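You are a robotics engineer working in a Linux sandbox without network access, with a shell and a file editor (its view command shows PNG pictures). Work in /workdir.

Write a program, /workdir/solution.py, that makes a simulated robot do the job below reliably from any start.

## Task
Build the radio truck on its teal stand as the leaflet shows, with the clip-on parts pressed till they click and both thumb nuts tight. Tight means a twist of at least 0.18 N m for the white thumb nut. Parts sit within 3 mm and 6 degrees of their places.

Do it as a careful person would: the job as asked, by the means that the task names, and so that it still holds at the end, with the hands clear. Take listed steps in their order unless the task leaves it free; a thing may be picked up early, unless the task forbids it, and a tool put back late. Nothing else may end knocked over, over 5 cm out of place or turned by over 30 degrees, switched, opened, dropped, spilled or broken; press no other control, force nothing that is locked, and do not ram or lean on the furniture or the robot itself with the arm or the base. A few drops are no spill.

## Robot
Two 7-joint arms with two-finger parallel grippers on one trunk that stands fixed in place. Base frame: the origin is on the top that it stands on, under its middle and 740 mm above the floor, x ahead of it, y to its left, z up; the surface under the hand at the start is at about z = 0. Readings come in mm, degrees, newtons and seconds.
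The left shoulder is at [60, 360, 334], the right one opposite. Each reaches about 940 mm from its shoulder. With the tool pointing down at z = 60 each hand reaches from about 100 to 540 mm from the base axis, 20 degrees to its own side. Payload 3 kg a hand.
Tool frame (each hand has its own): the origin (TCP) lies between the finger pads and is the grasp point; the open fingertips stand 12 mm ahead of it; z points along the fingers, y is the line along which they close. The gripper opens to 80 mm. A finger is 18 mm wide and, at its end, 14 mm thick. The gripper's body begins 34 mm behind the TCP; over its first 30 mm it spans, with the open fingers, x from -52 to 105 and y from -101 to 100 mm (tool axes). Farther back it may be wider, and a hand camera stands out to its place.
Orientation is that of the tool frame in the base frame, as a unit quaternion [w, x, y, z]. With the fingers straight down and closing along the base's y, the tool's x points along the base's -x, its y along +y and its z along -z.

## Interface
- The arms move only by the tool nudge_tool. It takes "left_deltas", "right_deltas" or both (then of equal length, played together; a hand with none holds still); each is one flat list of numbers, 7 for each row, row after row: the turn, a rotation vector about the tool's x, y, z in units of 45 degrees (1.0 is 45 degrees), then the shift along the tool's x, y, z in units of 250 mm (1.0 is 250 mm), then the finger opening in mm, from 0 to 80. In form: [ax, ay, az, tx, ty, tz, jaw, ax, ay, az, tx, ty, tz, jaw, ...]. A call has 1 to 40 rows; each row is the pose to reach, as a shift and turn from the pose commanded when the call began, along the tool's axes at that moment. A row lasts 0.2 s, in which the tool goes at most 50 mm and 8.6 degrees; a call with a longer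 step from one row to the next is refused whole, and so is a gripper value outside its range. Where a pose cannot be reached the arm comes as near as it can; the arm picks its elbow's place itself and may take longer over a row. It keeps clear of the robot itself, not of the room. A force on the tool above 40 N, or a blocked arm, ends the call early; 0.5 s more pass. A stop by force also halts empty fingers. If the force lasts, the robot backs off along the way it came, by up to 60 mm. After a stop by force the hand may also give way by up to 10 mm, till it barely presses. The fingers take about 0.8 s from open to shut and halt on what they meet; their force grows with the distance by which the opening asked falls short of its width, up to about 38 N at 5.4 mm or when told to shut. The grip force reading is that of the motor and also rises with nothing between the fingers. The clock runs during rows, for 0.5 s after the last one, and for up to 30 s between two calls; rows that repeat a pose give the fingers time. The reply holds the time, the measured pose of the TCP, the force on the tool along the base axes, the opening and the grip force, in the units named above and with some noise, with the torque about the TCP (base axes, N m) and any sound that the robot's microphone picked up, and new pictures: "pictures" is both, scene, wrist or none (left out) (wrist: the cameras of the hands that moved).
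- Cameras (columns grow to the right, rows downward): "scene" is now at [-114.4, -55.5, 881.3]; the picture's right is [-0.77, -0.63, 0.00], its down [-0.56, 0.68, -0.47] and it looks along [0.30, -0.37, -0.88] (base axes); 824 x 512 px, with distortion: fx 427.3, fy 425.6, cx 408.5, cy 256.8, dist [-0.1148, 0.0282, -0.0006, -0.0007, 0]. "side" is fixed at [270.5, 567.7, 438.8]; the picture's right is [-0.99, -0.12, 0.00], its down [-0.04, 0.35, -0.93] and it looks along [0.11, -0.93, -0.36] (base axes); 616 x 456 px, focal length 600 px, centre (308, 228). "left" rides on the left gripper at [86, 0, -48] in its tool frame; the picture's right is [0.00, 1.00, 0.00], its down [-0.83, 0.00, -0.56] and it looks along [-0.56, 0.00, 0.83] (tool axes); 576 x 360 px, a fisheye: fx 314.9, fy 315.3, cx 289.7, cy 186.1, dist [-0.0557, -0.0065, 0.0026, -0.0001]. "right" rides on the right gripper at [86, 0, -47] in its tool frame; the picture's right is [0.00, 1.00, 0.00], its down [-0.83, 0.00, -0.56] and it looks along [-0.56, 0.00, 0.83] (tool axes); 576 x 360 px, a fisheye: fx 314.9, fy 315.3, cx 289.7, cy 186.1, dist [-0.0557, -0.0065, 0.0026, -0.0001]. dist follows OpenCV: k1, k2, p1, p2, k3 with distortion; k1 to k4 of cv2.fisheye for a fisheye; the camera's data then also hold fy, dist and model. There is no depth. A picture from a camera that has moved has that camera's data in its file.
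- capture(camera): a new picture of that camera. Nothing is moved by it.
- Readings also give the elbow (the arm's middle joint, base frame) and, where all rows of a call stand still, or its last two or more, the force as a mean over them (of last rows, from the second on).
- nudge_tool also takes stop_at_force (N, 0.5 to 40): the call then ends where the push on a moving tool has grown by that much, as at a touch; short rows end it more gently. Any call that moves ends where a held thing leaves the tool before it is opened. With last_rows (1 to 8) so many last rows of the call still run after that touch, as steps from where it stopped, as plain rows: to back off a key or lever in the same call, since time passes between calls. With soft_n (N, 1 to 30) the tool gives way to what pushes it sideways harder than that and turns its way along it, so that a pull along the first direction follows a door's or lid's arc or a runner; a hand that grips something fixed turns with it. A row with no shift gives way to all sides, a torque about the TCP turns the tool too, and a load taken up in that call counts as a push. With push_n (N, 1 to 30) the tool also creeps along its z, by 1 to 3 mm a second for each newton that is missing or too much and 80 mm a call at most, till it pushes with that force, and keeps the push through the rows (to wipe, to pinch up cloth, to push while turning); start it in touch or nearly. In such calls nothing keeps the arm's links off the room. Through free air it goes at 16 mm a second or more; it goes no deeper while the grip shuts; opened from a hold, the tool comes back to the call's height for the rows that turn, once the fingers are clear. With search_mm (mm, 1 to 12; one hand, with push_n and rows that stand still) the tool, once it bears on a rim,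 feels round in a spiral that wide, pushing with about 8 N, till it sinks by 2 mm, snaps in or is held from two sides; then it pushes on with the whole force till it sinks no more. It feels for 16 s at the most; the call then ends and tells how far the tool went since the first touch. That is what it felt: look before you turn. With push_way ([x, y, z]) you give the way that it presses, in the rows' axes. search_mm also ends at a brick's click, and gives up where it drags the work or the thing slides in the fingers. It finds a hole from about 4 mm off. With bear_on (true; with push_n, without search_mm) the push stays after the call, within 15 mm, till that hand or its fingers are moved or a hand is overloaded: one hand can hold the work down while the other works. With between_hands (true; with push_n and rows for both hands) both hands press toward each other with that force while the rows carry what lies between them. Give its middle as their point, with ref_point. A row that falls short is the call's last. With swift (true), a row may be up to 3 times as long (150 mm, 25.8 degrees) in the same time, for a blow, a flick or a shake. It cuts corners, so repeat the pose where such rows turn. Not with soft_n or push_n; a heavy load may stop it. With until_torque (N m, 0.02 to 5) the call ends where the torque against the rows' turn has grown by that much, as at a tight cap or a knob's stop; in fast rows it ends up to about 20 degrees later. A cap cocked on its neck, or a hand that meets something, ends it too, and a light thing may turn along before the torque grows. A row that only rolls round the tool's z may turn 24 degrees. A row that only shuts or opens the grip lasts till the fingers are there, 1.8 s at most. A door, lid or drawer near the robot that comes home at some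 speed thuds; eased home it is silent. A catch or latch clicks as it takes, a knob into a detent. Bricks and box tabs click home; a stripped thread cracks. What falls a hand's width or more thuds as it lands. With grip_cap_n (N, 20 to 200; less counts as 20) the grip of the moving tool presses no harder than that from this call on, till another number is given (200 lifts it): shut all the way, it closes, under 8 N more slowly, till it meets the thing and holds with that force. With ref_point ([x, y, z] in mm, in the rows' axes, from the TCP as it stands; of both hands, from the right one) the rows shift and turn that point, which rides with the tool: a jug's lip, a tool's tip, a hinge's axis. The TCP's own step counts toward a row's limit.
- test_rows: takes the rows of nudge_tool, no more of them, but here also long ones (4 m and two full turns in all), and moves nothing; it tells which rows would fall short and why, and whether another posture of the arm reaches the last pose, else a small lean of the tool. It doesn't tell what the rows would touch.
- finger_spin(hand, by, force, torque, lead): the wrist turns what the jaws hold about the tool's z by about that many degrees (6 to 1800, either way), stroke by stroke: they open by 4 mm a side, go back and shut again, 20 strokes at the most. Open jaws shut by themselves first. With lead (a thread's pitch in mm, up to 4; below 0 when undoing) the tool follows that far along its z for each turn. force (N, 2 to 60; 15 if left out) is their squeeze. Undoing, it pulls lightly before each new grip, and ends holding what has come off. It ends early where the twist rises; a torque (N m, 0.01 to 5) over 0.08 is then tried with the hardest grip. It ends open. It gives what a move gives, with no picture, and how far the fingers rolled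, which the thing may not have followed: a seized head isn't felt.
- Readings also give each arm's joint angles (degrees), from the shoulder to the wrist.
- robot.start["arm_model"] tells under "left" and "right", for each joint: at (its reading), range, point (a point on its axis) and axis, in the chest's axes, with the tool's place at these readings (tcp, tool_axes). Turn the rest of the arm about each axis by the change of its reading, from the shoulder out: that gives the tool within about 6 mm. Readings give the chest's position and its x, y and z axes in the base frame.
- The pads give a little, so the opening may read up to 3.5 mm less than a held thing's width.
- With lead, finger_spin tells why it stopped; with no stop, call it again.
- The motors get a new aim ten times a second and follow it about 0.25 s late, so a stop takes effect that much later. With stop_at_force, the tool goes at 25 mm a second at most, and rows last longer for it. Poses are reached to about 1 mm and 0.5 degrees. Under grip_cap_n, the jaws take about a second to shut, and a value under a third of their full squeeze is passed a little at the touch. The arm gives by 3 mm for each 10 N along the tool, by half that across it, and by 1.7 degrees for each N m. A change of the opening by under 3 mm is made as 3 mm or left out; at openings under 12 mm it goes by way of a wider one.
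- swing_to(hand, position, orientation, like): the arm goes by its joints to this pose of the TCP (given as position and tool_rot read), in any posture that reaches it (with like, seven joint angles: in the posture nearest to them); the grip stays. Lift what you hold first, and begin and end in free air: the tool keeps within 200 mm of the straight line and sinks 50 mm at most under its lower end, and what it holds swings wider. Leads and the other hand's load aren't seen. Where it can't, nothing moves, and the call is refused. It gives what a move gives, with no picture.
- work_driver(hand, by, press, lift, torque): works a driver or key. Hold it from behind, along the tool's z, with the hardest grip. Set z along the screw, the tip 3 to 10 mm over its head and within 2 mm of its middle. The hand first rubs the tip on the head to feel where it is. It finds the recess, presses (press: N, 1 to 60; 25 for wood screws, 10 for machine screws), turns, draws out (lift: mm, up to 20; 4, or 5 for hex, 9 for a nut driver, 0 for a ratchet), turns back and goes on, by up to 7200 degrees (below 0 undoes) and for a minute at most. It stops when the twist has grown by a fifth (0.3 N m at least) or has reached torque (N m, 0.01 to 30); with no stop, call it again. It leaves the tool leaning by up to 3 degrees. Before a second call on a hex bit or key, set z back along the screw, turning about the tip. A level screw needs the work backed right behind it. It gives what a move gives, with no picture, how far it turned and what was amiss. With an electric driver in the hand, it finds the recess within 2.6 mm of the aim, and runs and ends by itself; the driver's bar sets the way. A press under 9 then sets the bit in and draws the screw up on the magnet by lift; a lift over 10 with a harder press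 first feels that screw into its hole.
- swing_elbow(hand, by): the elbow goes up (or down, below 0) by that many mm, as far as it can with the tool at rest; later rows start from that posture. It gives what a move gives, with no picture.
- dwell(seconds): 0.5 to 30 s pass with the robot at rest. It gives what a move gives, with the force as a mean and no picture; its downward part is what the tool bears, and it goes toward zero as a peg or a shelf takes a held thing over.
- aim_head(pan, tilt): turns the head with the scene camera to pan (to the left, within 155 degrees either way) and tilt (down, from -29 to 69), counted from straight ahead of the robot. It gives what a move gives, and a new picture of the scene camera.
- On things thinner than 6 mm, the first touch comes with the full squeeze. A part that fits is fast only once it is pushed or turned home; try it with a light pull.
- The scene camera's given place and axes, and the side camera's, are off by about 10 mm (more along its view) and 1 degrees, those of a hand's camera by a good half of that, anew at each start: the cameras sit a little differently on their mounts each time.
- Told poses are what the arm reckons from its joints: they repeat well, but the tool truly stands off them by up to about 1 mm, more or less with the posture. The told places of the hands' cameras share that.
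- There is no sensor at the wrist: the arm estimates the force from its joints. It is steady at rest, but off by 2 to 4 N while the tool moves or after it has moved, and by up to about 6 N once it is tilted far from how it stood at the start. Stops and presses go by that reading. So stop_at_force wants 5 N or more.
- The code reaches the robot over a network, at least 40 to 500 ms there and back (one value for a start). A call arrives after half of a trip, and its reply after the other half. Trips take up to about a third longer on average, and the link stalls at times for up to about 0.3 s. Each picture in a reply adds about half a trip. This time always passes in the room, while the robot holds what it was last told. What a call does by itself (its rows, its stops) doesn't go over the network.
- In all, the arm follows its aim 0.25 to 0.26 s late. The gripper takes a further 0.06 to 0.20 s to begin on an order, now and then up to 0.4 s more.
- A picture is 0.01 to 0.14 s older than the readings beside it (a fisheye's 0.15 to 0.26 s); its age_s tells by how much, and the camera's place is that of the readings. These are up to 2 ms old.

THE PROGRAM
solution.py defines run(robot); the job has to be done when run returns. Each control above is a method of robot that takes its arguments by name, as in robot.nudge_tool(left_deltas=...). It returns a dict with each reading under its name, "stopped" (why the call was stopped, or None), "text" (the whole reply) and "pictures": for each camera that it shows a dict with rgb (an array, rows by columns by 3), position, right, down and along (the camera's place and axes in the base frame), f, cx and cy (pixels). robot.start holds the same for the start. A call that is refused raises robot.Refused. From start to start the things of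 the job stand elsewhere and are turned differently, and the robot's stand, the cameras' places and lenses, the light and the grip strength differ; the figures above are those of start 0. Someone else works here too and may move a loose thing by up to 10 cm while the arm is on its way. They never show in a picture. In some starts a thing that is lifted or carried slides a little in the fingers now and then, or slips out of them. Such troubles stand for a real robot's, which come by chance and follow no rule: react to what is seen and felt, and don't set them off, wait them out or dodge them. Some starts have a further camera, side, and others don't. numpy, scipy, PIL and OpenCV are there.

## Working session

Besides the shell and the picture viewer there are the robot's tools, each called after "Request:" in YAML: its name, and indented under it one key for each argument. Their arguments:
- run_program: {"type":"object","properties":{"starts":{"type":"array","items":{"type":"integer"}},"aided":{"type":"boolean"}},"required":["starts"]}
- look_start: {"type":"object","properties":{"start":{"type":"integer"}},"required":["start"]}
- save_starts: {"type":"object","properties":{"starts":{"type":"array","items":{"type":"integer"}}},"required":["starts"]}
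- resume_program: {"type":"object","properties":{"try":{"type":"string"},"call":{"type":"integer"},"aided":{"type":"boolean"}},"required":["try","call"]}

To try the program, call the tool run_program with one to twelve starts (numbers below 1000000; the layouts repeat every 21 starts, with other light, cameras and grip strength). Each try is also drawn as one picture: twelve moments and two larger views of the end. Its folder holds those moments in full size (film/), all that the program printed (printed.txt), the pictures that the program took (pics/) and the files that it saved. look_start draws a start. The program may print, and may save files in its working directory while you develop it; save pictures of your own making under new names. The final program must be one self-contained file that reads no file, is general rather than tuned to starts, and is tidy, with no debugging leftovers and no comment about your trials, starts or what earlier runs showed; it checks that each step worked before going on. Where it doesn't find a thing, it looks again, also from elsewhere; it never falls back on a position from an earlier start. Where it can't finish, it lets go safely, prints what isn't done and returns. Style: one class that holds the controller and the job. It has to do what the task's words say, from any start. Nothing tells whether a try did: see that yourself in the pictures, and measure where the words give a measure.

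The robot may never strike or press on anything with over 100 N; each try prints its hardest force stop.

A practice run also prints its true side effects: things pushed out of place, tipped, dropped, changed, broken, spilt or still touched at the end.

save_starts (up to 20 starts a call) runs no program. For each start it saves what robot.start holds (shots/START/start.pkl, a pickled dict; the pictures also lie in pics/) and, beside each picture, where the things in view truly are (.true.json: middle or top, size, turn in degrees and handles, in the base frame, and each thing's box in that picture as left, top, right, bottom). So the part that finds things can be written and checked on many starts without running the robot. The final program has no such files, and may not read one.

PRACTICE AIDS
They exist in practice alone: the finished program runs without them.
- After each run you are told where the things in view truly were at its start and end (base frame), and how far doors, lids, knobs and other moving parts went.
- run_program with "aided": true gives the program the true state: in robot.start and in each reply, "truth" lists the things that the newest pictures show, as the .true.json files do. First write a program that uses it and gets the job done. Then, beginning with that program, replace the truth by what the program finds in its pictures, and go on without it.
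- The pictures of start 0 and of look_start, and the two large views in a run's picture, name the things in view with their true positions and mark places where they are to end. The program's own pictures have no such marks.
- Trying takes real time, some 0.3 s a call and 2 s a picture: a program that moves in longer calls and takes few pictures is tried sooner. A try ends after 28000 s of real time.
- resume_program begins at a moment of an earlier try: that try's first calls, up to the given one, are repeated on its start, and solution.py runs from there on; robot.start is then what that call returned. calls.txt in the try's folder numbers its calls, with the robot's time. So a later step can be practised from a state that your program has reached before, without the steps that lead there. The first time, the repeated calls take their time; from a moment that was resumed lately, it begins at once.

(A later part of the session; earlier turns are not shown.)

```bash
cd /workdir; cat src/50_robot.py
```

```text
# ---------------------------------------------------------------- the controller and the job

PARK = np.array([0.0, -15, 0, 60, 0, 90, 0])
FLOOR = 90
EFFORT = np.array([1, 1, 0.8, 0.7, 0.4, 0.4, 0.25])


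class TruckBuilder:
    def __init__(self, robot):
        self.robot, self.state, self.sounds = robot, dict(robot.start), []
        self.dice = np.random.default_rng(0)
        self.kit = make_kit()
        self.mounts, self.screens = make_hull(mount_solids() + barred_solids(100)), make_hull(mount_solids())
        self.holds = {kind: make_holds(kind, self.kit[kind]) for kind in PINCHES}
        self.parts, self.stand, self.failures, self.missed, self.phantoms = [], None, [], [], []
        self.first_views, self.first_places, self.suspect = [], [], None
        self.set_room(-500, [(480, -1500, 1500)], 2000)
        self.arms = [self.make_arm(name) for name in ("left", "right")]

    def make_arm(self, name):
        chain = make_chain(self.robot.start, name)
        arm = Record(name=name, chain=chain, balls=arm_balls(chain), jaw=80.0, correction=np.eye(4), load=None,
                     top=0, slant=np.zeros(2), offset=np.zeros(3), calibrated=False)
        arm.aim = self.tool(arm)
        arm.camera = inv(arm.aim) @ make_view(self.robot.start["pictures"][name], np.eye(4)).told
        return arm

    # ------------------------------------------------------------ single calls

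    def call(self, control, **arguments):
        """Works a control. Raises InterruptedError if a held part has left the fingers."""
        try:
            reply = getattr(self.robot, control)(**arguments)
        except self.robot.Refused:
            reply = {"stopped": "refused", "text": ""}
        self.state.update(reply)
        self.sounds += [line for line in reply["text"].splitlines() if line.startswith("heard")]
        for arm in self.arms:
            if arm.load and "left the tool" in (reply["stopped"] or ""):
                self.state.update(self.robot.nudge_tool(pictures="none", **{arm.name + "_deltas": [0] * 14}))
            if arm.load and self.state[arm.name + "_gripper_width"] < 2:
                part, arm.load, arm.aim = arm.load, None, self.tool(arm)
                part.frame, part.state = arm.aim @ inv(part.grip), "lost"
                raise InterruptedError(f"The {part.kind} slipped out of the fingers.")
        return reply

    def clicks(self):
        return sum("snap" in sound or "click" in sound for sound in self.sounds)

    def tool(self, arm):
        frame = shift(*self.state[arm.name + "_position"])
        frame[:3, :3] = Rotation.from_quat(np.roll(self.state[arm.name + "_tool_rot"], -1)).as_matrix()
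        return frame

    def joints(self, arm):
        return np.array(self.state[arm.name + "_joint angles"], float)

    def other(self, arm):
        return self.arms[arm is self.arms[0]]

    def play(self, ways, pictures="none", **options):
        """Plays a list of tool frames for each (arm, frames) pair, all in one call."""
        for arm, frames in ways:
            steps = [untwist(inv(arm.aim) @ frame) for frame in frames]
            options[arm.name + "_deltas"] = [float(v) for step in steps for v in (*step[3:] / 45, *step[:3] / 250, arm.jaw)]
        reply = self.call("nudge_tool", pictures=pictures, **options)
        for arm, frames in ways:
            arm.aim = self.tool(arm) if reply["stopped"] or "short by" in reply["text"] else frames[-1]
        return reply

    def glide(self, arm, goal, pace=40, rest=0, **options):
        """Moves the tool straight to the goal through free air, by at most pace a row. Tells whether it got there."""
        for _ in range(4):
            distance, angle = apart(arm.aim, goal)
            count = int(max(distance / pace, angle / 7.5)) + 1
            frames = list(between(arm.aim, goal, np.arange(1, count + 1) / count)) + [goal] * rest
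            self.play([(arm, frames[:40])], **options)
            if count <= 40 or arm.aim is not frames[39]:
                break
        return self.arrived(arm, goal)

    def arrived(self, arm, goal):
        """Whether the tool stands at the goal. If it is farther from its aim than the arm gives, it has lost that aim."""
        if max(np.divide(apart(self.tool(arm), arm.aim), (12, 5))) > 1:
            arm.aim = self.tool(arm)
        return max(np.divide(apart(self.tool(arm), goal), (3, 2))) < 1

    def set_jaw(self, arm, opening):
        arm.jaw = float(np.clip(opening, 0, 80))
        self.play([(arm, [arm.aim] * 2)])
        return self.state[arm.name + "_gripper_width"]

    def look(self, arm):
        picture = self.play([(arm, [arm.aim] * 2)], pictures="wrist")["pictures"][arm.name]
        view = make_view(picture, arm.correction)
        view.tool, view.opening, view.offset = self.tool(arm), self.state[arm.name + "_gripper_width"], arm.offset
        view.blockers = [(self.screens, np.eye(4))]
        for each in self.arms:
            solids = hand_solids(self.state[each.name + "_gripper_width"])
            hand = make_hull(solids[:5] if each is arm else solids)
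            hand.planes[:, 3] -= 1.5
            view.blockers.append((hand, self.tool(each)))
        return view

    # ------------------------------------------------------------ travel

    def things(self, *without):
        """The (shape, frame) pairs of the stand and of the parts that lie about or are fitted."""
        return [(part.shape, part.frame) for part in self.parts + [self.stand]
                if part and part.state in ("loose", "fitted") and not any(part is each for each in without)]

    def truck(self):
        """The (shape, frame) pairs of the fitted parts."""
        return [(part.shape, part.frame) for part in self.parts if part.state == "fitted"]

    def gauge(self, arm, load=None, low=False, neighbour=None):
        """A function that gives, for postures, the arm's room to the surroundings and to the robot itself.

        load is a (shape, frame in the tool) pair. With low, the hand may come near the table and the parts."""
        balls, other = arm.balls, self.other(arm)
        if load:
            centres, radii = cover(apply(arm.chain.tool @ load[1], load[0].skin))
            balls = Record(link=np.r_[balls.link, np.full(len(radii), 7)], centre=np.vstack([balls.centre, centres]),
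                           radius=np.r_[balls.radius, radii])
        fixed = ball_centres(other.chain, other.balls, self.joints(other) if neighbour is None else neighbour)[0]
        outer, inner, far = balls.link >= 2, balls.link <= 2, balls.link >= 5
        high = outer & ((balls.link < 6) | (balls.radius > 45)) if low else outer
        tree = cKDTree(np.vstack([apply(frame, shape.skin[::5]) for shape, frame in self.things()] + [[0, 0, -1000]]))

        def measure(joints):
            centres = ball_centres(arm.chain, balls, joints)
            flat, size = centres.reshape(-1, 3), centres.shape[:2]
            room = np.minimum(depths(self.easel, flat).min(1), flat[:, 1] - self.wall).reshape(size) - balls.radius
            parts = tree.query(centres[:, high], distance_upper_bound=90)[0]
            ground = np.minimum(parts - 8, centres[:, high, 2] - (20 if low else FLOOR)) - balls.radius[high]
            body = np.minimum((cdist(flat, fixed) - other.balls.radius - 10).min(1).reshape(size),
                              depths(self.mounts, flat).min(1).reshape(size) + np.where(high, 0, 30))
            own = norm(centres[:, far, None] - centres[:, None, inner], axis=3) - balls.radius[inner]
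            return (np.minimum(room[:, high].min(1), ground.min(1)),
                    np.minimum((body - balls.radius)[:, outer].min(1), (own.min(2) - balls.radius[far]).min(1)))

        return measure

    def route(self, arm, goal, measure):
        """Postures that lead from the present one to the goal along clear straight lines, or None."""
        start, limits = self.joints(arm), arm.chain.limits
        ends = np.array([start, goal])
        slack, wanted = np.minimum(*measure(ends)) - 3, 18 if arm.load else 10

        def clear(one, other):
            shares = np.linspace(0, 1, int(abs((other - one) * EFFORT).max() / 2) + 3)[:, None]
            line = one + shares * (other - one)
            away = abs((line[:, None] - ends) * EFFORT).max(2)
            return (np.minimum(*measure(line)) > np.minimum((slack + 0.6 * away).min(1), wanted)).all()

        if clear(start, goal):
            return [goal]
        shares = self.dice.dirichlet([0.5, 0.5, 0.25], 240)
        spread = self.dice.normal(size=(240, 7)) * self.dice.uniform(2, 22, (240, 1)) / np.sqrt(EFFORT)
        nodes = np.clip(shares @ [start, goal, PARK] + spread, limits[:, 0] + 8, limits[:, 1] - 8)
        nodes = np.vstack([ends, nodes[np.minimum(*measure(nodes)) > wanted + 10]])
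        costs, checked = cdist(nodes * EFFORT, nodes * EFFORT) + 8, set()
        costs[0, 1] = 0
        for _ in range(400):
            before = dijkstra(costs, indices=0, return_predecessors=True)[1]
            if before[1] < 0:
                break
            path = [1]
            while path[0]:
                path.insert(0, before[path[0]])
            for leg in zip(path, path[1:]):
                if leg not in checked and not clear(*nodes[list(leg)]):
                    costs[leg] = 0
                    break
                checked.add(leg)
            else:
                return list(nodes[path[1:]])
        return None

    def hop(self, arm, posture, roomy):
        """Goes to a near posture: by the joints where there is room, else by rows along the same way."""
        start, goal = self.joints(arm), tool_of(arm.chain, posture)[0]
        orientation = np.roll(Rotation.from_matrix(goal[:3, :3]).as_quat(), 1).tolist()
        if roomy:
            reply = self.call("swing_to", hand=arm.name, position=goal[:3, 3].tolist(), orientation=orientation, like=posture.tolist())
            if reply["stopped"] != "refused":
                arm.aim = self.tool(arm) if reply["stopped"] else goal
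                return self.arrived(arm, goal)
        frames = tool_of(arm.chain, start + np.linspace(0, 1, 300)[:, None] * (posture - start))
        frames[0] = arm.aim
        sizes = np.cumsum([max(np.divide(apart(*pair), (30, 6))) for pair in zip(frames, frames[1:])])
        chosen = list(frames[1:][np.diff(sizes.astype(int), prepend=0) > 0]) + [goal]
        for first in range(0, len(chosen), 20):
            self.play([(arm, chosen[first:first + 20])])
            if arm.aim is not chosen[first:first + 20][-1]:
                break
        return self.arrived(arm, goal)

    def retreat(self, arm):
        """Lifts the hand back to the height from which it came down."""
        for most, pace in ((13, 6), (400, 40)):
            climb = min(most, arm.top - arm.aim[2, 3])
            if climb > 2:
                self.glide(arm, shift(*climb * arm.slant, climb) @ arm.aim, pace)

    def travel(self, arm, posture):
        """Takes the arm, with what it holds, to the posture clear of everything. Tells whether it got there."""
        self.retreat(arm)
        arm.top, arm.slant = 0, np.zeros(2)
        measure = self.gauge(arm, arm.load and (arm.load.shape, inv(arm.load.grip)))
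        for _ in range(3):
            way = self.route(arm, posture, measure)
            if way is None:
                return False
            stops = []
            for one, other in zip([self.joints(arm)] + way, way):
                count = int(abs((other - one) * EFFORT).max() / 48) + 1
                stops += [one + (other - one) * (index + 1) / count for index in range(count)]
            for stop in stops:
                line = np.linspace(self.joints(arm), stop, 8)
                if not self.hop(arm, stop, measure(line)[1].min() > 35) or abs(self.joints(arm) - stop).max() > 25:
                    break
            else:
                return True
        return apart(self.tool(arm), tool_of(arm.chain, posture)[0])[0] < 3

    def hover(self, arm, way):
        """Brings the arm, with the other one out of its way, to where a planned way down begins."""
        self.park(self.other(arm))
        return self.hover_beside(arm, way)

    def hover_beside(self, arm, way):
        if not self.travel(arm, way.hover):
            return self.shun(arm, way)
        arm.top, arm.slant = arm.aim[2, 3], way.slant
        return True

    def shun(self, arm, way):
        """Notes that a way down has failed, so that later plans prefer another."""
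        self.failures.append((arm, way.goal))
        return False

    def park(self, arm):
        return abs(self.joints(arm) - PARK).max() < 5 or self.travel(arm, PARK)

    def postures(self, arm, goals, measure, styles=STYLES):
        """For each goal and style a posture, and what it costs (inf if it does not reach the goal freely)."""
        goals = np.reshape(goals, (-1, 4, 4))
        seeds = seed_postures(arm.chain, goals, styles)
        joints, miss = solve(arm.chain, np.repeat(goals, len(styles), 0), seeds, seeds, margin=5)
        room, robot = measure(joints)
        edge = np.minimum(joints - arm.chain.limits[:, 0], arm.chain.limits[:, 1] - joints).min(1)
        costs = (abs(joints[:, 2]) / 100 + (joints[:, 4] / 220) ** 2 + np.maximum(0, 1 - edge / 15) + np.maximum(0, 1 - room / 30)
                 + 1.5 * np.maximum(0, 1 - robot / 60))
        costs = np.where((miss < 0.5) & (room > 8) & (robot > 12), costs, np.inf)
        return joints.reshape(len(goals), -1, 7), costs.reshape(len(goals), -1)

    def best_postures(self, arm, goals, styles):
        joints, costs = self.postures(arm, goals, self.gauge(arm), styles)
        return joints[np.arange(len(joints)), costs.argmin(1)], costs.min(1)

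    # ------------------------------------------------------------ looking round

    def viewpoint(self, arm, target, distance, yaw, tilt):
        """The tool frame at which the hand's camera looks at the target."""
        frame = turn("z", yaw) @ DOWN @ turn("y", tilt)
        return shift(*(target - apply(frame @ arm.camera, [0, 0, distance]))) @ frame

    def find_stand(self):
        """Places the stand roughly by the head's camera, and the wall and the leaflet by the stand."""
        picture = self.state["pictures"]["scene"]
        for pan in (0, -40, 40, -20, None):
            blob = teal_blob(picture["rgb"])
            if len(blob) > 400:
                way, eye = head_ray(picture, blob.mean(0)), np.array(picture["position"])
                place = eye + way * (15 - eye[2]) / way[2]
                self.set_stand(shift(*place[:2]) @ turn("z", -90))
                return True
            if pan is not None:
                for arm in self.arms:
                    self.park(arm)
                self.call("aim_head", pan=pan, tilt=60)
                picture = self.state["pictures"]["scene"]
        return False

    def set_stand(self, frame):
        self.stand = Record(kind="stand", shape=self.kit["stand"], frame=frame, state="fitted")
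        self.set_room(min(frame[1, 3] - 490, -505), [(frame[0, 3] + 170, -1500, 1500)], frame[1, 3] + 365)

    def set_room(self, wall, feet, border):
        """Sets the y of the wall, the feet of the leaflets and the y from which on the table belongs to other work."""
        backdrop = backdrop_solids(feet, (self.stand.frame[0, 3] if self.stand else 275) + 425)
        self.wall, self.border, self.easel = wall, border, make_hull(backdrop)
        sides = [box(-900, 1500, wall - 900, wall, 0, 390, ""), box(150, 1500, border, border + 900, 0, 30, "")]
        self.fixtures = make_hull(mount_solids() + barred_solids(104) + backdrop + sides)

    def circle(self, arm, target, distance, count):
        """Postures from which the hand's camera sees the target from different sides; the other arm makes way."""
        self.park(self.other(arm))
        goals = np.array([self.viewpoint(arm, target, distance, yaw, tilt) @ shift(y=self.dice.choice(BOTH) * distance / 4)
                          for yaw in range(0, 360, 30) for tilt in (-5, 12, 30)])
        joints, costs = self.best_postures(arm, goals, STYLES[:3])
        chosen = []
        while len(chosen) < count and np.isfinite(costs).any():
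            novelty = [min([apart(goal, goals[i])[1] for i in chosen] + [120]) for goal in goals]
            chosen.append(np.argmin(costs - np.array(novelty) / 25))
            costs[chosen[-1]] = np.inf
        return sorted(joints[chosen], key=lambda posture: posture[6])

    def by_reach(self, point):
        """The arms, the one that gets to the point more easily first."""
        return sorted(self.arms, key=lambda arm: strain(norm(point[:2] - arm.chain.points[0, :2])))

    def look_closely(self, part):
        """Pictures of the part from near by and from several sides."""
        target, views = apply(part.frame, part.shape.middle), []
        for distance in (max(175, 235 - target[2]), 270):
            for arm in self.by_reach(target):
                for posture in self.circle(arm, target, distance, 4) if len(views) < 3 else ():
                    arm.jaw = 80.0
                    if self.travel(arm, posture):
                        views.append(self.look(arm))
        return views

    def calibrate(self, arm):
        """Finds how the hand's camera sits, and where the stand is, from pictures of the stand taken from all round."""
        views, shape = [], self.stand.shape
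        for distance in (235, 275, 315):
            for posture in self.circle(arm, self.stand.frame[:3, 3] + [0, 0, 15], distance, 6):
                self.set_jaw(arm, (80, 50, 20)[len(views) % 3])
                if self.travel(arm, posture):
                    views += [view for view in [self.look(arm)] if len(teal_blob(view.rgb)) > 1500]
            if len(views) >= 4:
                arm.correction, frame = find_mount(views, shape)
                self.note("mount", arm.name, untwist(arm.correction), frame[:3, 3], support(views, shape, frame))
                if support(views, shape, frame)[0] > 0.3:
                    self.other(arm).offset = (self.stand.frame - frame)[:3, 3] * [1, 1, 0] * self.other(arm).calibrated
                    self.set_stand(frame)
                    arm.calibrated = True
                    return views
        return []

    def survey(self, arm, cells, wanted, distance):
        """Takes the pictures that best give each cell of the table its wanted number of views, and counts them off."""
        low, high = cells.min(0), cells.max(0)
        targets = [np.r_[self.dice.uniform(low[:2], high[:2]), 0] for _ in range(70)]
        goals = np.array([self.viewpoint(arm, target, distance, yaw + self.dice.uniform(-30, 30), self.dice.uniform(8, 36))
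                          for target in targets for yaw in (0, 90, 180, 270)])
        self.park(self.other(arm))
        joints, costs = self.best_postures(arm, goals, STYLES[:1])
        goals, joints = goals[costs < 1.2], joints[costs < 1.2]
        view, shares = make_view(self.robot.start["pictures"][arm.name], np.eye(4)), []
        for goal in goals:
            view.frame = goal @ arm.camera
            eye, pixels = view.frame[:3, 3], project(view, cells)
            shown = in_picture(view, pixels, 25) & (pixels[:, 1] < 290) & ~hidden(self.screens, np.eye(4), cells, eye)
            shares.append(shown * np.clip(4.2 - 3 * norm(cells - eye, axis=1) / distance, 0, 1))
        shares, chosen, views = np.reshape(shares, (len(goals), len(cells))), [], []
        while len(goals) and len(chosen) < 14:
            gains = np.minimum(shares, np.maximum(wanted, 0)).sum(1)
            if gains.max() < max(1, 0.012 * len(cells)):
                break
            chosen.append(gains.argmax())
            wanted -= shares[chosen[-1]]
            shares[norm((goals @ arm.camera - goals[chosen[-1]] @ arm.camera)[:, :3, 3], axis=1) < 0.22 * distance] = 0
        while chosen:
            index = min(chosen, key=lambda i: norm((joints[i] - self.joints(arm)) * EFFORT))
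            chosen.remove(index)
            if self.travel(arm, joints[index]):
                views.append(self.look(arm))
        return views

    def table_cells(self, low, high):
        cells = np.mgrid[low[0]:high[0]:30, low[1]:high[1]:30, 5:6].reshape(3, -1).T.astype(float)
        free = (depths(self.screens, cells).min(1) > 15) & (depths(self.easel, cells).min(1) > -90)
        return cells[free & (cells[:, 0] > -20) & (cells[:, 1] > self.wall - 70)]

    def look_round(self):
        """Calibrates both hands' cameras and takes pictures of the whole work area."""
        views = []
        for arm in self.arms:
            views += self.calibrate(arm)
            x, y = self.stand.frame[:2, 3]
            if arm is self.arms[0]:
                cells = self.table_cells((-10, y - 560), (x + 300, y + 430))
                wanted = np.full(len(cells), 2.6)
                near = norm(cells[:, :2] - arm.chain.points[0, :2], axis=1) < 820
                share = wanted * near
                views += self.survey(arm, cells, share, 340)
                wanted = share + wanted * ~near
            else:
                views += self.survey(arm, cells, wanted, 340)
        return views
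```

```bash
cd /workdir; cat src/55_find.py; cat src/60_plan.py
```

```text
    # ------------------------------------------------------------ keeping track of the parts

    def open_table(self, chart, border):
        points = np.dstack([chart.grid, np.full(chart.seen.shape, 5)])
        free = depths(self.easel, points.reshape(-1, 3)).min(1).reshape(chart.seen.shape) > 0
        return free & (points[..., 1] > self.wall - 10) & (points[..., 1] < border)

    def listed(self, places, kind, frame):
        """Whether this place of a part is among the (kind, frame) pairs."""
        shape = self.kit[kind]
        return any(each == kind and norm(apply(place - frame, shape.middle)) < 4
                   and min(apart(place, turned)[1] for turned in frame @ shape.symmetries) < 15 for each, place in places)

    def doubt(self, kind, frame, earlier):
        """How much speaks against a find: it reaches into the leaflet, has been looked for there in vain, has another side up
        than before, or the earlier pictures show it there already although no such part lay there."""
        shape = self.kit[kind]
        middle = apply(frame, shape.middle)
        if (depths(self.easel, apply(frame, shape.skin[::3])).min(1) < -4).mean() > 0.15:
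            return 1
        if self.listed(self.phantoms, kind, frame):
            return 0.5
        ups = [part.frame[2, :3] for part in self.parts if part.kind == kind and part.state == "lost" and part.frame is not None]
        turned = 0.12 * all(((frame @ shape.symmetries)[:, 2, :3] @ up).max() < 0.9 for up in ups) - 0.04 if ups else 0
        if any(each is shape and norm(apply(place, shape.middle) - middle) < 25 for each, place in self.first_places):
            return turned
        return turned + max(0, support(best_views(earlier, middle, 4), shape, frame, self.first_places)[0] - 0.12) * 2

    def assign(self, chart, views, border, tumbled, earlier=()):
        """Gives the lost parts the places at which the chart shows them."""
        kinds, allowed = [part.kind for part in self.parts if part.state == "lost"], self.open_table(chart, border)
        for kind, frame, merit in find_parts(chart, views, self.kit, kinds, self.things(), allowed, tumbled,
                                             lambda kind, frame: self.doubt(kind, frame, earlier)):
            part = next(part for part in self.parts if part.kind == kind and part.state == "lost")
            if tumbled or merit < 0.8:
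                self.note("found", kind, merit, apply(frame, part.shape.middle), frame[2, :3])
            part.frame, part.state = frame, "loose"
            part.views = best_views(views, apply(frame, part.shape.middle), 5)
        self.sort_axles()

    def sort_axles(self):
        """Swaps the axles' places if the gear is seen on the one taken for the plain one."""
        geared, plain = axles = [part for part in self.parts if part.kind in AXLES]
        if geared.state == plain.state == "loose":
            frames = [right_way(axle.views, geared.shape, axle.frame, self.things(axle)) for axle in axles]
            gears = [mark_support(axle.views, geared.shape, frame, self.things(axle)) for axle, frame in zip(axles, frames)]
            self.note("gears", gears)
            if gears[1] > gears[0] + 0.2:
                plain.frame, geared.frame = frames
                plain.views, geared.views = geared.views, plain.views

    def take_stock(self):
        """Finds the wall, the leaflets and the parts."""
        views = self.look_round()
        x, y = self.stand.frame[:2, 3]
        chart = make_map(views, (-30, y - 620), (x + 340, y + 470))
        self.set_room(find_wall(chart, y - 450) or self.wall, find_easels(chart, x + 150) or [(x + 170, -1500, 1500)], self.border)
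        for step, (kind, carrier, place) in enumerate(STEPS):
            carrier = next(part for part in self.parts + [self.stand] if part.kind == carrier)
            self.parts.append(Record(kind=kind, shape=self.kit[kind], carrier=carrier, seat=shift(*place), step=step,
                                     state="lost", home=False, frame=None, tries=0, vouched=False))
        self.assign(chart, views, self.border - 15, False)
        self.first_views, self.first_places = views, self.things()

    def seek(self, part):
        """Looks for a lost part round where it was last seen, then all over the table. Tells whether it was found."""
        if part.frame is not None and part.carrier.state == "fitted" and apart(part.frame, self.seat_frame(part))[0] < 90:
            self.inspect(part, [])
        whole = np.array([-30, self.wall - 60]), np.array([self.stand.frame[0, 3] + 340, self.border + 220])
        areas = [(*whole, 340), (*whole, 260)]
        if part.frame is not None:
            middle = apply(part.frame, part.shape.middle)[:2]
            areas.insert(0, (middle - 125 - part.shape.radius, middle + 125 + part.shape.radius, 250))
        for low, high, distance in areas:
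            if part.state != "lost":
                break
            cells, views = self.table_cells(low, high), []
            wanted = np.full(len(cells), 3.5)
            for arm in self.by_reach((low + high) / 2):
                if np.maximum(wanted, 0).sum() > 0.3 * len(cells):
                    views += self.survey(arm, cells, wanted, distance)
            self.review(views)
            self.assign(make_map(views, low, high, self.truck()), views, self.border + 220, True,
                        self.first_views if distance != 260 and part.frame is not None else ())
            self.note("seek", part.kind, len(views), [each.kind for each in self.parts if each.state == "lost"])
        if part.state == "lost":
            self.phantoms = [(kind, frame) for kind, frame in self.phantoms if kind != part.kind]
        return part.state != "lost"

    def review(self, views):
        """Counts those loose parts as lost that the pictures should show and do not."""
        for part in self.parts:
            near = part.state == "loose" and best_views(views, apply(part.frame, part.shape.middle), 4)
            if near and support(near, part.shape, part.frame, self.things(part))[1] > 60:
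                merit = merit_of(near, part.shape, settle(near, part.shape, part.frame, self.things(part)), self.things(part))
                if merit < 0.5:
                    self.note("review", part.kind, merit)
                if merit < 0.28:
                    part.state = "lost"

    def check_place(self, part, views):
        """Refits a loose part to new pictures. Tells whether it still lies about where it was thought to; else it is lost.

        A single picture has to show it well if it was just put there, and counts for nothing against a place found twice."""
        others, single = self.things(part), len(views) == 1
        least = (0.5 if single and not part.views else 0.4) - 0.1 * bool(part.shape.gleam)
        if support(views, part.shape, part.frame, others)[1] < 15:
            return True
        frame = pin_down(views, part.shape, part.frame, others, 6, 0.04)
        merit = merit_of(views, part.shape, frame, others)
        if merit_of(part.views, part.shape, frame, others) > merit_of(part.views, part.shape, part.frame, others) - 0.25:
            views = part.views[-6:] + views
            frame = pin_down(views, part.shape, frame, others, 1.5, 0.02)
        self.note("place", part.kind, merit, untwist(inv(part.frame) @ frame), len(views))
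        if merit < least and not (single and self.listed(self.missed, part.kind, part.frame)):
            part.state = "lost"
            (self.missed if single else self.phantoms).append((part.kind, part.frame))
            return False
        frame = right_way(views, part.shape, frame, others, part.frame[2, :3])
        part.frame, part.views = min(frame @ part.shape.symmetries, key=lambda each: apart(each, part.frame)[1]), views
        return True

    def check_grip(self, arm, knocked=False):
        """Takes a picture, and follows the held part if it has slid in the fingers, by its weight or by a knock."""
        part, view = arm.load, self.look(arm)
        slide = track(view, part.marks, 30 if knocked else 5, self.truck())
        if not np.allclose(slide, np.eye(4)):
            self.note("SLID", untwist(slide)[[0, 2, 4]])
        part.grip = part.grip @ inv(slide)
        part.marks = imprint(view, part.shape, view.tool @ inv(part.grip), self.truck())
        view.blockers.append((part.shape, view.tool @ inv(part.grip)))
        return view

    def locate(self, part, views):
        """The frame of the part's carrier as the pictures show it and all that is clipped to it, and how sure that is."""
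        carrier = part.carrier
        group = [carrier] + [each for each in self.parts if each.home and each.carrier is carrier and each.kind in CLIPPED]
        members = [(each.shape, each.seat if each is not carrier else np.eye(4)) for each in group]
        frame, sure = pin_group(views, members, shift(*np.mean([view.offset for view in views], 0)) @ carrier.frame, self.things(*group))
        self.note("carrier", untwist(inv(carrier.frame) @ frame), sure, support(views, carrier.shape, frame, self.things(carrier))[1])
        return frame, sure

    def sight(self, part, arm, views):
        """The seat to aim at: its place from the pictures, its height as known. None if the truck seems to be gone.

        Also follows the truck's play on the stand's pins, and the arm's own offset."""
        carrier, (frame, sure) = part.carrier, self.locate(part, views)
        if sure > 0.3:
            arm.offset = (arm.offset + (frame - carrier.frame)[:3, 3] * [1, 1, 0]) / 2
        if sure > 0.3 and carrier.kind in ("chassis", "body"):
            turning = self.stand.frame @ turn("z", 0.3 * untwist(inv(carrier.frame) @ frame)[5]) @ inv(self.stand.frame)
            for each in self.parts:
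                each.frame = turning @ each.frame if each.state == "fitted" else each.frame
        share, count = support(views, carrier.shape, frame, self.things(carrier))
        if max(share, sure) < 0.17 and count > 200 and part.step and not part.vouched:
            self.suspect = part
            return None
        return shift(z=self.seat_frame(part)[2, 3] - (frame @ part.seat)[2, 3]) @ frame @ part.seat

    def check_truck(self):
        """Looks whether the truck still stands as it should. If not, its chassis is to be fitted again, with what is clipped to it."""
        chassis, part, self.suspect = self.parts[0], self.suspect, None
        self.inspect(chassis, [])
        part.vouched = chassis.home
        for each in self.parts[1:] if not chassis.home else ():
            if each.state == "fitted":
                each.home = each.home and each.kind in CLIPPED
                each.state = "riding" if each.home else "lost"

    def tipped(self, part, seat, view):
        """Whether the picture shows the truck tipped over the stand's edge toward the held part's seat."""
        correction, scores = seat @ inv(self.seat_frame(part)), []
        view.blockers.append((part.shape, view.tool @ inv(part.grip)))
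        angles = np.array([angle for angle in np.arange(-7.5, 8, 0.5) if angle * part.seat[0, 3] >= 0])
        for angle in angles:
            edge = self.stand.frame @ shift(42 * np.sign(angle), 0, 33)
            truck = [(shape, correction @ edge @ turn("y", angle) @ inv(edge) @ frame) for shape, frame in self.truck()]
            scores.append(sum(np.prod(support([view], *member, truck[:index] + truck[index + 1:], 0.4))
                              for index, member in enumerate(truck)))
        self.note("tipped", np.round(scores[::2]).astype(int).tolist())
        return np.max(scores, where=abs(angles) > 1.7, initial=0) > 1.2 * np.max(scores, where=abs(angles) < 1.2, initial=0) + 10

    def inspect(self, part, views):
        """Makes sure that a part is on its seat, from more sides if these pictures leave doubt.

        If it is not, it counts as loose where it is seen, or as lost."""
        others, slack = self.things(part), 8 if part.kind == "nut" else 5.5 if part.kind in CLIPPED else 3.5
        for closely in (False, True):
            views = self.look_closely(part) if closely else views
            if not views:
                continue
            seat = self.locate(part, views)[0] @ part.seat
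            frame, merit = find_near(views, part.shape, seat, others)
            play = np.clip(untwist(inv(seat) @ frame), -1.5, 1.5) * [1, 1, 0, 0, 0, 1]
            out = depths(part.shape, apply(inv(seat @ twist(play)) @ frame, part.shape.corners)).min(1).max()
            self.note("inspect", part.kind, out, merit, untwist(inv(seat) @ frame))
            if out < slack and merit > (0.3 if closely else 0.4):
                part.frame, part.state = self.seat_frame(part), "fitted"
                part.home = part.home or part.kind not in CLIPPED + ("nut",)
                return
            part.frame, part.state, part.views = frame, "loose" if merit > 0.45 else "lost", views
        part.home = False

    # ------------------------------------------------------------ planning a move

    def approach(self, arm, frames, costs, load=None, neighbour=PARK, slant=np.zeros(2)):
        """The best way down to one of the tool frames: its index, cost, lowest posture and hovering posture; or None."""
        low, high = self.gauge(arm, None, True, neighbour), self.gauge(arm, load, False, neighbour)
        distances = norm((frames[:, :3, 3] - 207 * frames[:, :3, 2])[:, :2] - arm.chain.points[0, :2], axis=1)
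        for failed, frame in self.failures:
            alike = (norm(frames[:, :3, 3] - frame[:3, 3], axis=1) < 25) & ((frames * frame)[:, :3, :3].sum((1, 2)) > 2.8)
            costs = costs + 2 * alike * (failed is arm)
        chosen = np.flatnonzero(np.isfinite(costs) & (distances < 850))
        chosen = chosen[np.argsort(costs[chosen] + strain(distances[chosen]))[:24]]
        if len(chosen) == 0:
            return None
        joints, extra = self.postures(arm, frames[chosen], low)
        extra += costs[chosen, None]
        for goal, style in np.argwhere(np.isfinite(extra))[np.argsort(extra[np.isfinite(extra)])[:8]]:
            way = [shift(*rise * slant, rise) @ frames[chosen[goal]] for rise in range(15, 250, 15)]
            line, miss = follow(arm.chain, joints[goal, style], way)
            fine, (room, robot) = np.cumprod((miss < 0.5) & (np.minimum(*low(line)) > 6)), high(line)
            hovers = np.flatnonzero(fine * (room > 12) * (robot > min(5, robot[0] - 2)) * (np.arange(len(line)) > 2))
            if len(hovers):
                hover = line[hovers[(np.minimum(robot, 25) - np.arange(len(line)))[hovers].argmax()]]
                return Record(index=chosen[goal], goal=frames[chosen[goal]], cost=extra[goal, style], slant=slant,
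                              posture=joints[goal, style], hover=hover)
        return None

    def slants(self, outline):
        """The ways by which to lift a part (mm aside for each mm up): straight up, and away from a fixture that is near.

        Straight up comes last where the fixture overhangs the part."""
        slants = np.vstack([(0, 0), 0.8 * spins("z", 12)[:, :2, 0]])
        rooms = np.array([depths(self.fixtures, np.c_[outline + 50 * slant, np.full(len(outline), 90)]).min() for slant in slants])
        aside = [slants[index] for index in np.argsort(-rooms)[:5] if rooms[0] < min(60, rooms[index])]
        return aside + [slants[0]] if rooms[0] < 0 else [slants[0]] + aside

    def plan(self, part, starts, targets, things, lean=STEEPEST, arms=None):
        """The cheapest way for an arm to take the part from one of the starts to one of the targets, or None.

        starts and targets are each frames and their costs; at the target the tool leans by at most lean."""
        holds, best = self.holds[part.kind], None
        bounds = holds.costs + least_costs(holds, *starts, STEEPEST) + least_costs(holds, *targets, lean)
        if np.isinf(bounds.min()):
            return None
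        middles = [(frames @ np.r_[part.shape.middle, 1])[:, :2] for frames in (starts[0], targets[0])]
        spans = [np.vstack([each - part.shape.radius, each + part.shape.radius]) for each in middles]
        there = make_relief(things, self.fixtures, spans[1])
        for slant in self.slants(apply(starts[0][0], part.shape.skin[::3])[:, :2]):
            around = make_relief(things + [(part.shape, starts[0][0])] * bool(slant.any()), self.fixtures, spans[0], slant)
            for bearing in dict.fromkeys(holds.bearings[np.argsort(bounds)[:np.isfinite(bounds).sum()]]):
                group = np.flatnonzero((holds.bearings == bearing) & np.isfinite(bounds))
                if best and bounds[group].min() > best.cost - 0.4:
                    break
                taking, gaps = room_costs(around, starts[0][:, None] @ holds.frames[group], holds.widths[group], TAKING)
                taking += np.reshape(starts[1], (-1, 1))
                possible = np.isfinite(taking.min(0))
                group, taking, gaps = group[possible], taking[:, possible], gaps[:, possible]
                leaving, slacks = room_costs(there, targets[0][:, None] @ holds.frames[group], holds.widths[group], LEAVING, lean)
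                leaving += np.reshape(targets[1], (-1, 1))
                costs = holds.costs[group] + taking.min(0) + leaving.min(0)
                chosen = next((i for i in np.argsort(costs) if np.isfinite(costs[i]) and hold_fits(holds, group[i])), None)
                for arm in arms or self.arms if chosen is not None and not (best and costs[chosen] > best.cost - 0.2) else ():
                    index, hold = group[chosen], holds.frames[group[chosen]]
                    pick = self.approach(arm, starts[0] @ hold, taking[:, chosen], (part.shape, inv(hold)), slant=slant)
                    place = pick and self.approach(arm, targets[0] @ hold, leaving[:, chosen], (part.shape, inv(hold)))
                    if place and not (best and holds.costs[index] + pick.cost + place.cost > best.cost):
                        best = Record(arm=arm, cost=holds.costs[index] + pick.cost + place.cost, pick=pick, place=place,
                                      start=starts[0][pick.index], target=targets[0][place.index], hold=hold,
                                      width=holds.widths[index], gap=gaps[pick.index, chosen], slack=slacks[place.index, chosen])
            if best:
                break
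        return best

    def seat_frame(self, part):
        carrier = part.carrier
        return (carrier.frame if carrier.state == "fitted" else self.seat_frame(carrier)) @ part.seat

    def things_then(self, part):
        """What else will stand about when the part's turn comes."""
        waiting = [each for each in self.parts[:part.step] if each.state != "fitted"]
        return self.things(part, *waiting) + [(each.shape, self.seat_frame(each)) for each in waiting]

    def plan_fitting(self, part, starts=None):
        """The plan that takes the part straight to its seat when its turn comes, from where it lies or from one of the starts."""
        symmetries, seat = part.shape.symmetries, self.seat_frame(part)
        arms = [self.arms[int(seat[1, 3] < self.stand.frame[1, 3])]] if part.kind in OUTBOARD else self.arms
        lean = 2 if part.kind == "nut" else 66 if part.kind in CLIPPED else 26
        return self.plan(part, starts or (part.frame @ symmetries, 0), (seat @ symmetries, 0), self.things_then(part), lean, arms)

    def spot_costs(self, part, spots, turns):
        """For each spot of the table and each of the part's frames about it, how hemmed in it would lie there, and its room."""
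        things = self.things(part) + [(each.shape, self.seat_frame(each)) for each in self.parts if each.state != "fitted"]
        relief = make_relief(things, self.fixtures, spots)
        low, tall = (cv2.distanceTransform((relief.heights < height).astype(np.uint8), cv2.DIST_L2, 3) for height in (2, 44))
        points = thinned_points(part.shape.skin, 8) @ turns[:, :3, :3].transpose(0, 2, 1) + turns[:, None, :3, 3]
        cells = (spots[:, None, None] + points[..., :2] - relief.low).astype(int)
        room = low[cells[..., 0], cells[..., 1]].min(2)
        costs = np.maximum(0, 1 - tall[tuple((spots - relief.low).astype(int).T)] / 125) + norm(spots - part.frame[:2, 3], axis=1) / 1500
        return costs[:, None] + 2 * np.maximum(0, 1 - room / (70 if points[..., 2].max() > 44 else 35)) ** 2, room

    def free_spots(self, part, pose, shunned=None):
        """Frames at which the part could rest in this pose on the best free spots of the table, and their costs."""
        (x, y), turns = self.stand.frame[:2, 3], spins("z", 12) @ pose
        spots = np.mgrid[130:x + 170:15, max(self.wall + 80, y - 480):self.border - 30:15].reshape(2, -1).T
        costs, room = self.spot_costs(part, spots, turns)
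        costs[room < 10] = np.inf
        if shunned:
            high = apply(pose, part.shape.corners)[:, 2].max() > 44
            costs[cdist(spots, apply(shunned.frame, shunned.shape.corners)[:, :2]).min(1) < (130 if high else 65)] = np.inf
        left, right = (strain(norm(spots - arm.chain.points[0, :2], axis=1)) for arm in self.arms)
        free, chosen = costs.min(1), []
        for strains in [left + right, left, left + right, right] * 3:
            if np.isfinite(free.min()):
                chosen.append((free + 2 * strains).argmin())
                free[norm(spots - spots[chosen[-1]], axis=1) < 60] = np.inf
        pairs = [(spot, yaw) for spot in chosen for yaw in range(12) if costs[spot, yaw] < costs[spot].min() + 1]
        return (np.reshape([shift(*spots[spot]) @ turns[yaw] for spot, yaw in pairs], (-1, 4, 4)),
                np.array([costs[pair] for pair in pairs]))

    def plan_setting(self, part, starts, frames, costs, things):
        """The plan that sets the part down at one of the frames; one that is being turned over may be let go leaning,
        and if it has to turn very far also a finger's width above the table."""
        turns = leans(part.shape, starts[0], frames[0])
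        turns, rises = zip(*[(each, 0) for each in turns] + [(turns[-1], 14)] * int(starts[0][0, 2, :3] @ frames[0, 2, :3] < -0.5))
        targets = np.concatenate([frames @ each for each in turns])
        targets[:, 2, 3] = np.repeat(rises, len(frames)) - (targets[:, 2, :3] @ part.shape.corners.T).min(1)
        extra = [apart(each, np.eye(4))[1] / 15 + rise / 4 for each, rise in zip(turns, rises)]
        plan = self.plan(part, starts, (targets, np.add.outer(extra, costs).ravel()), things)
        if plan:
            plan.rest = frames[plan.place.index % len(frames)]
        return plan

    def plan_shift(self, part, shunned=None):
        """A plan that puts the part on a free spot, turned if need be, from where its way is easier; or None.

        Its "after" is the cost of the move that would follow: to its seat, or else to a handier pose.
        Without such a prospect a part is moved only if it is in the way, or has not just been put where it lies."""
        here, things = (part.frame @ part.shape.symmetries, 0), self.things(part)
        poses = [template.pose for template in part.shape.templates]
        now = max(range(len(poses)), key=lambda index: (here[0][:, 2, :3] @ poses[index][2, :3]).max())
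        quarters = [index for index, pose in enumerate(poses)
                    if poses[now][2, 2] < -0.3 and abs(pose[2, 2]) < 0.3 and rests_firmly(part.shape, pose)]
        spots = {index: self.free_spots(part, poses[index], shunned) for index in {now, 0, *quarters}}

        def onward(starts, goal):
            if goal is None:
                return self.plan_fitting(part, starts)
            return self.plan_setting(part, starts, spots[goal][0][::2], spots[goal][1][::2] + 2, self.things_then(part))

        routes = [(now, None)] * (part.kind in UNSTEADY) + [(0, None), (now, None)]
        routes += [(index, goal) for index in [now] * (now != 0) + quarters for goal in (None, 0)] + [(now, index) for index in quarters]
        found = []
        for index, goal in dict.fromkeys(routes):
            frames, costs = spots[index]
            for _ in range(4 if len(spots[goal or 0][0]) else 0):
                after = len(frames) and index == now and onward((frames, costs), goal)
                chosen = [after.pick.index] if after else np.arange(len(frames) * (index != now))
                plan = len(chosen) and self.plan_setting(part, here, frames[chosen], costs[chosen], things)
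                if not (plan or after):
                    break
                after = after or onward((plan.rest[None], 0), goal)
                if plan and after:
                    plan.after = after.cost - costs[chosen[0]] * (index == now)
                    found.append((plan.cost + plan.after + 3 * (goal is not None), plan))
                    break
                rest = norm(frames[:, :2, 3] - (plan.rest if plan else frames[chosen[0]])[:2, 3], axis=1) > 40
                frames, costs = frames[rest], costs[rest]
            if found and found[-1][1].cost < 5:
                break
        if found:
            return min(found, key=lambda pair: pair[0])[1]
        plan = (shunned or part.views) and len(spots[now][0]) and self.plan_setting(part, here, *spots[now], things)
        if plan:
            plan.after = 20
        return plan or None

    def blocker(self, part):
        """A loose part that leaves the hand too little room at this one, or None."""
        tree, gaps = cKDTree(apply(part.frame, part.shape.skin)[:, :2]), []
        others = [each for each in self.parts if each.state == "loose" and each is not part]
        for each in others:
            points = apply(each.frame, each.shape.skin)
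            gaps.append((tree.query(points[:, :2])[0] / np.where(points[:, 2] > 42, 130, 45)).min())
        near, found = [others[index] for index in np.argsort(gaps) if gaps[index] < 1], None
        for each in near:
            each.state = "ignored"
            if self.plan_fitting(part) or self.plan_shift(part):
                found = each
                break
        for each in near:
            each.state = "loose"
        return found

    def fingerholds(self, part):
        """Ways to get some purchase on a part, the surest first: by pinching it anyhow, or by resting fingertips on it."""
        skin, centre = apply(part.frame, part.shape.skin), apply(part.frame, part.shape.centre)
        relief = make_relief(self.things(), self.fixtures, skin[:, :2])
        for frames, widths, levels in loose_holds(skin, centre, part.shape.radius):
            costs, gaps = room_costs(relief, shift(z=3 * (levels is TOUCHING)) @ frames, widths, levels, skew=1)
            order = np.argsort(costs * self.dice.uniform(0.3, 1, len(costs)))[:min(240, np.isfinite(costs).sum())]
            for batch, arm in [(order[index:index + 24], arm) for index in range(0, len(order), 24) for arm in self.by_reach(centre)]:
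                plan = self.approach(arm, frames[batch], costs[batch])
                if plan and plan.cost < 6 and self.route(arm, plan.hover, self.gauge(arm, neighbour=PARK)):
                    plan.arm, plan.opening, plan.pinches = arm, (widths + 2 * gaps)[batch[plan.index]], levels is TAKING
                    yield plan

    def plan_drag(self, part):
        """How a hand can draw a part that it can't pick up along the table to where it has more room; or None."""
        skin, centre = apply(part.frame, part.shape.skin), apply(part.frame, part.shape.centre) * [1, 1, 0]
        steps = spins("z", 24)[:, None, :3, 0] * np.arange(0, 153, 8)[:, None]
        frames, swept = np.array([[shift(*step) for step in line] for line in steps]), steps[:, :, None] + thinned_points(skin, 5)
        tree = cKDTree(np.vstack([apply(frame, shape.skin) for shape, frame in self.things(part)]))
        gaps = np.minimum(tree.query(swept)[0], depths(self.fixtures, swept.reshape(-1, 3)).min(1).reshape(swept.shape[:3])).min(2)
        spots = (centre + steps)[..., :2].reshape(-1, 2)
        costs = self.spot_costs(part, spots, (shift(*-centre) @ part.frame)[None])[0].reshape(gaps.shape)
        relief, found = make_relief(self.things(part), self.fixtures, spots), []
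        for plan in islice(self.fingerholds(part), 12):
            free = np.isfinite(room_costs(relief, frames @ plan.goal, plan.opening, TOUCHING, skew=1)[0]) & (gaps > min(gaps[0, 0] - 1, 5))
            measure = self.gauge(plan.arm, None, True, PARK)
            for line, fine in zip(frames, free):
                joints, miss = follow(plan.arm.chain, plan.posture, line @ plan.goal)
                fine &= (miss < 0.5) & (np.minimum(*measure(joints)) > 6)
            free[:, 0] = True
            gains = (costs[0, 0] - costs) * np.cumprod(free, 1)
            plan.step = frames.reshape(-1, 4, 4)[gains.argmax()]
            found += [(plan.cost / 4 - gains.max(), plan)] * bool(gains.max() > 0.08)
            if len(found) == 4:
                break
        return min(found, key=lambda pair: pair[0])[1] if found else None

    def truck_distance(self, part):
        """How far the part lies from the outline of the finished truck."""
        points = abs(apply(inv(self.stand.frame) @ part.frame, part.shape.skin)[:, :2]) - [128, 54]
        return norm(np.maximum(points, 0), axis=1).min()
```

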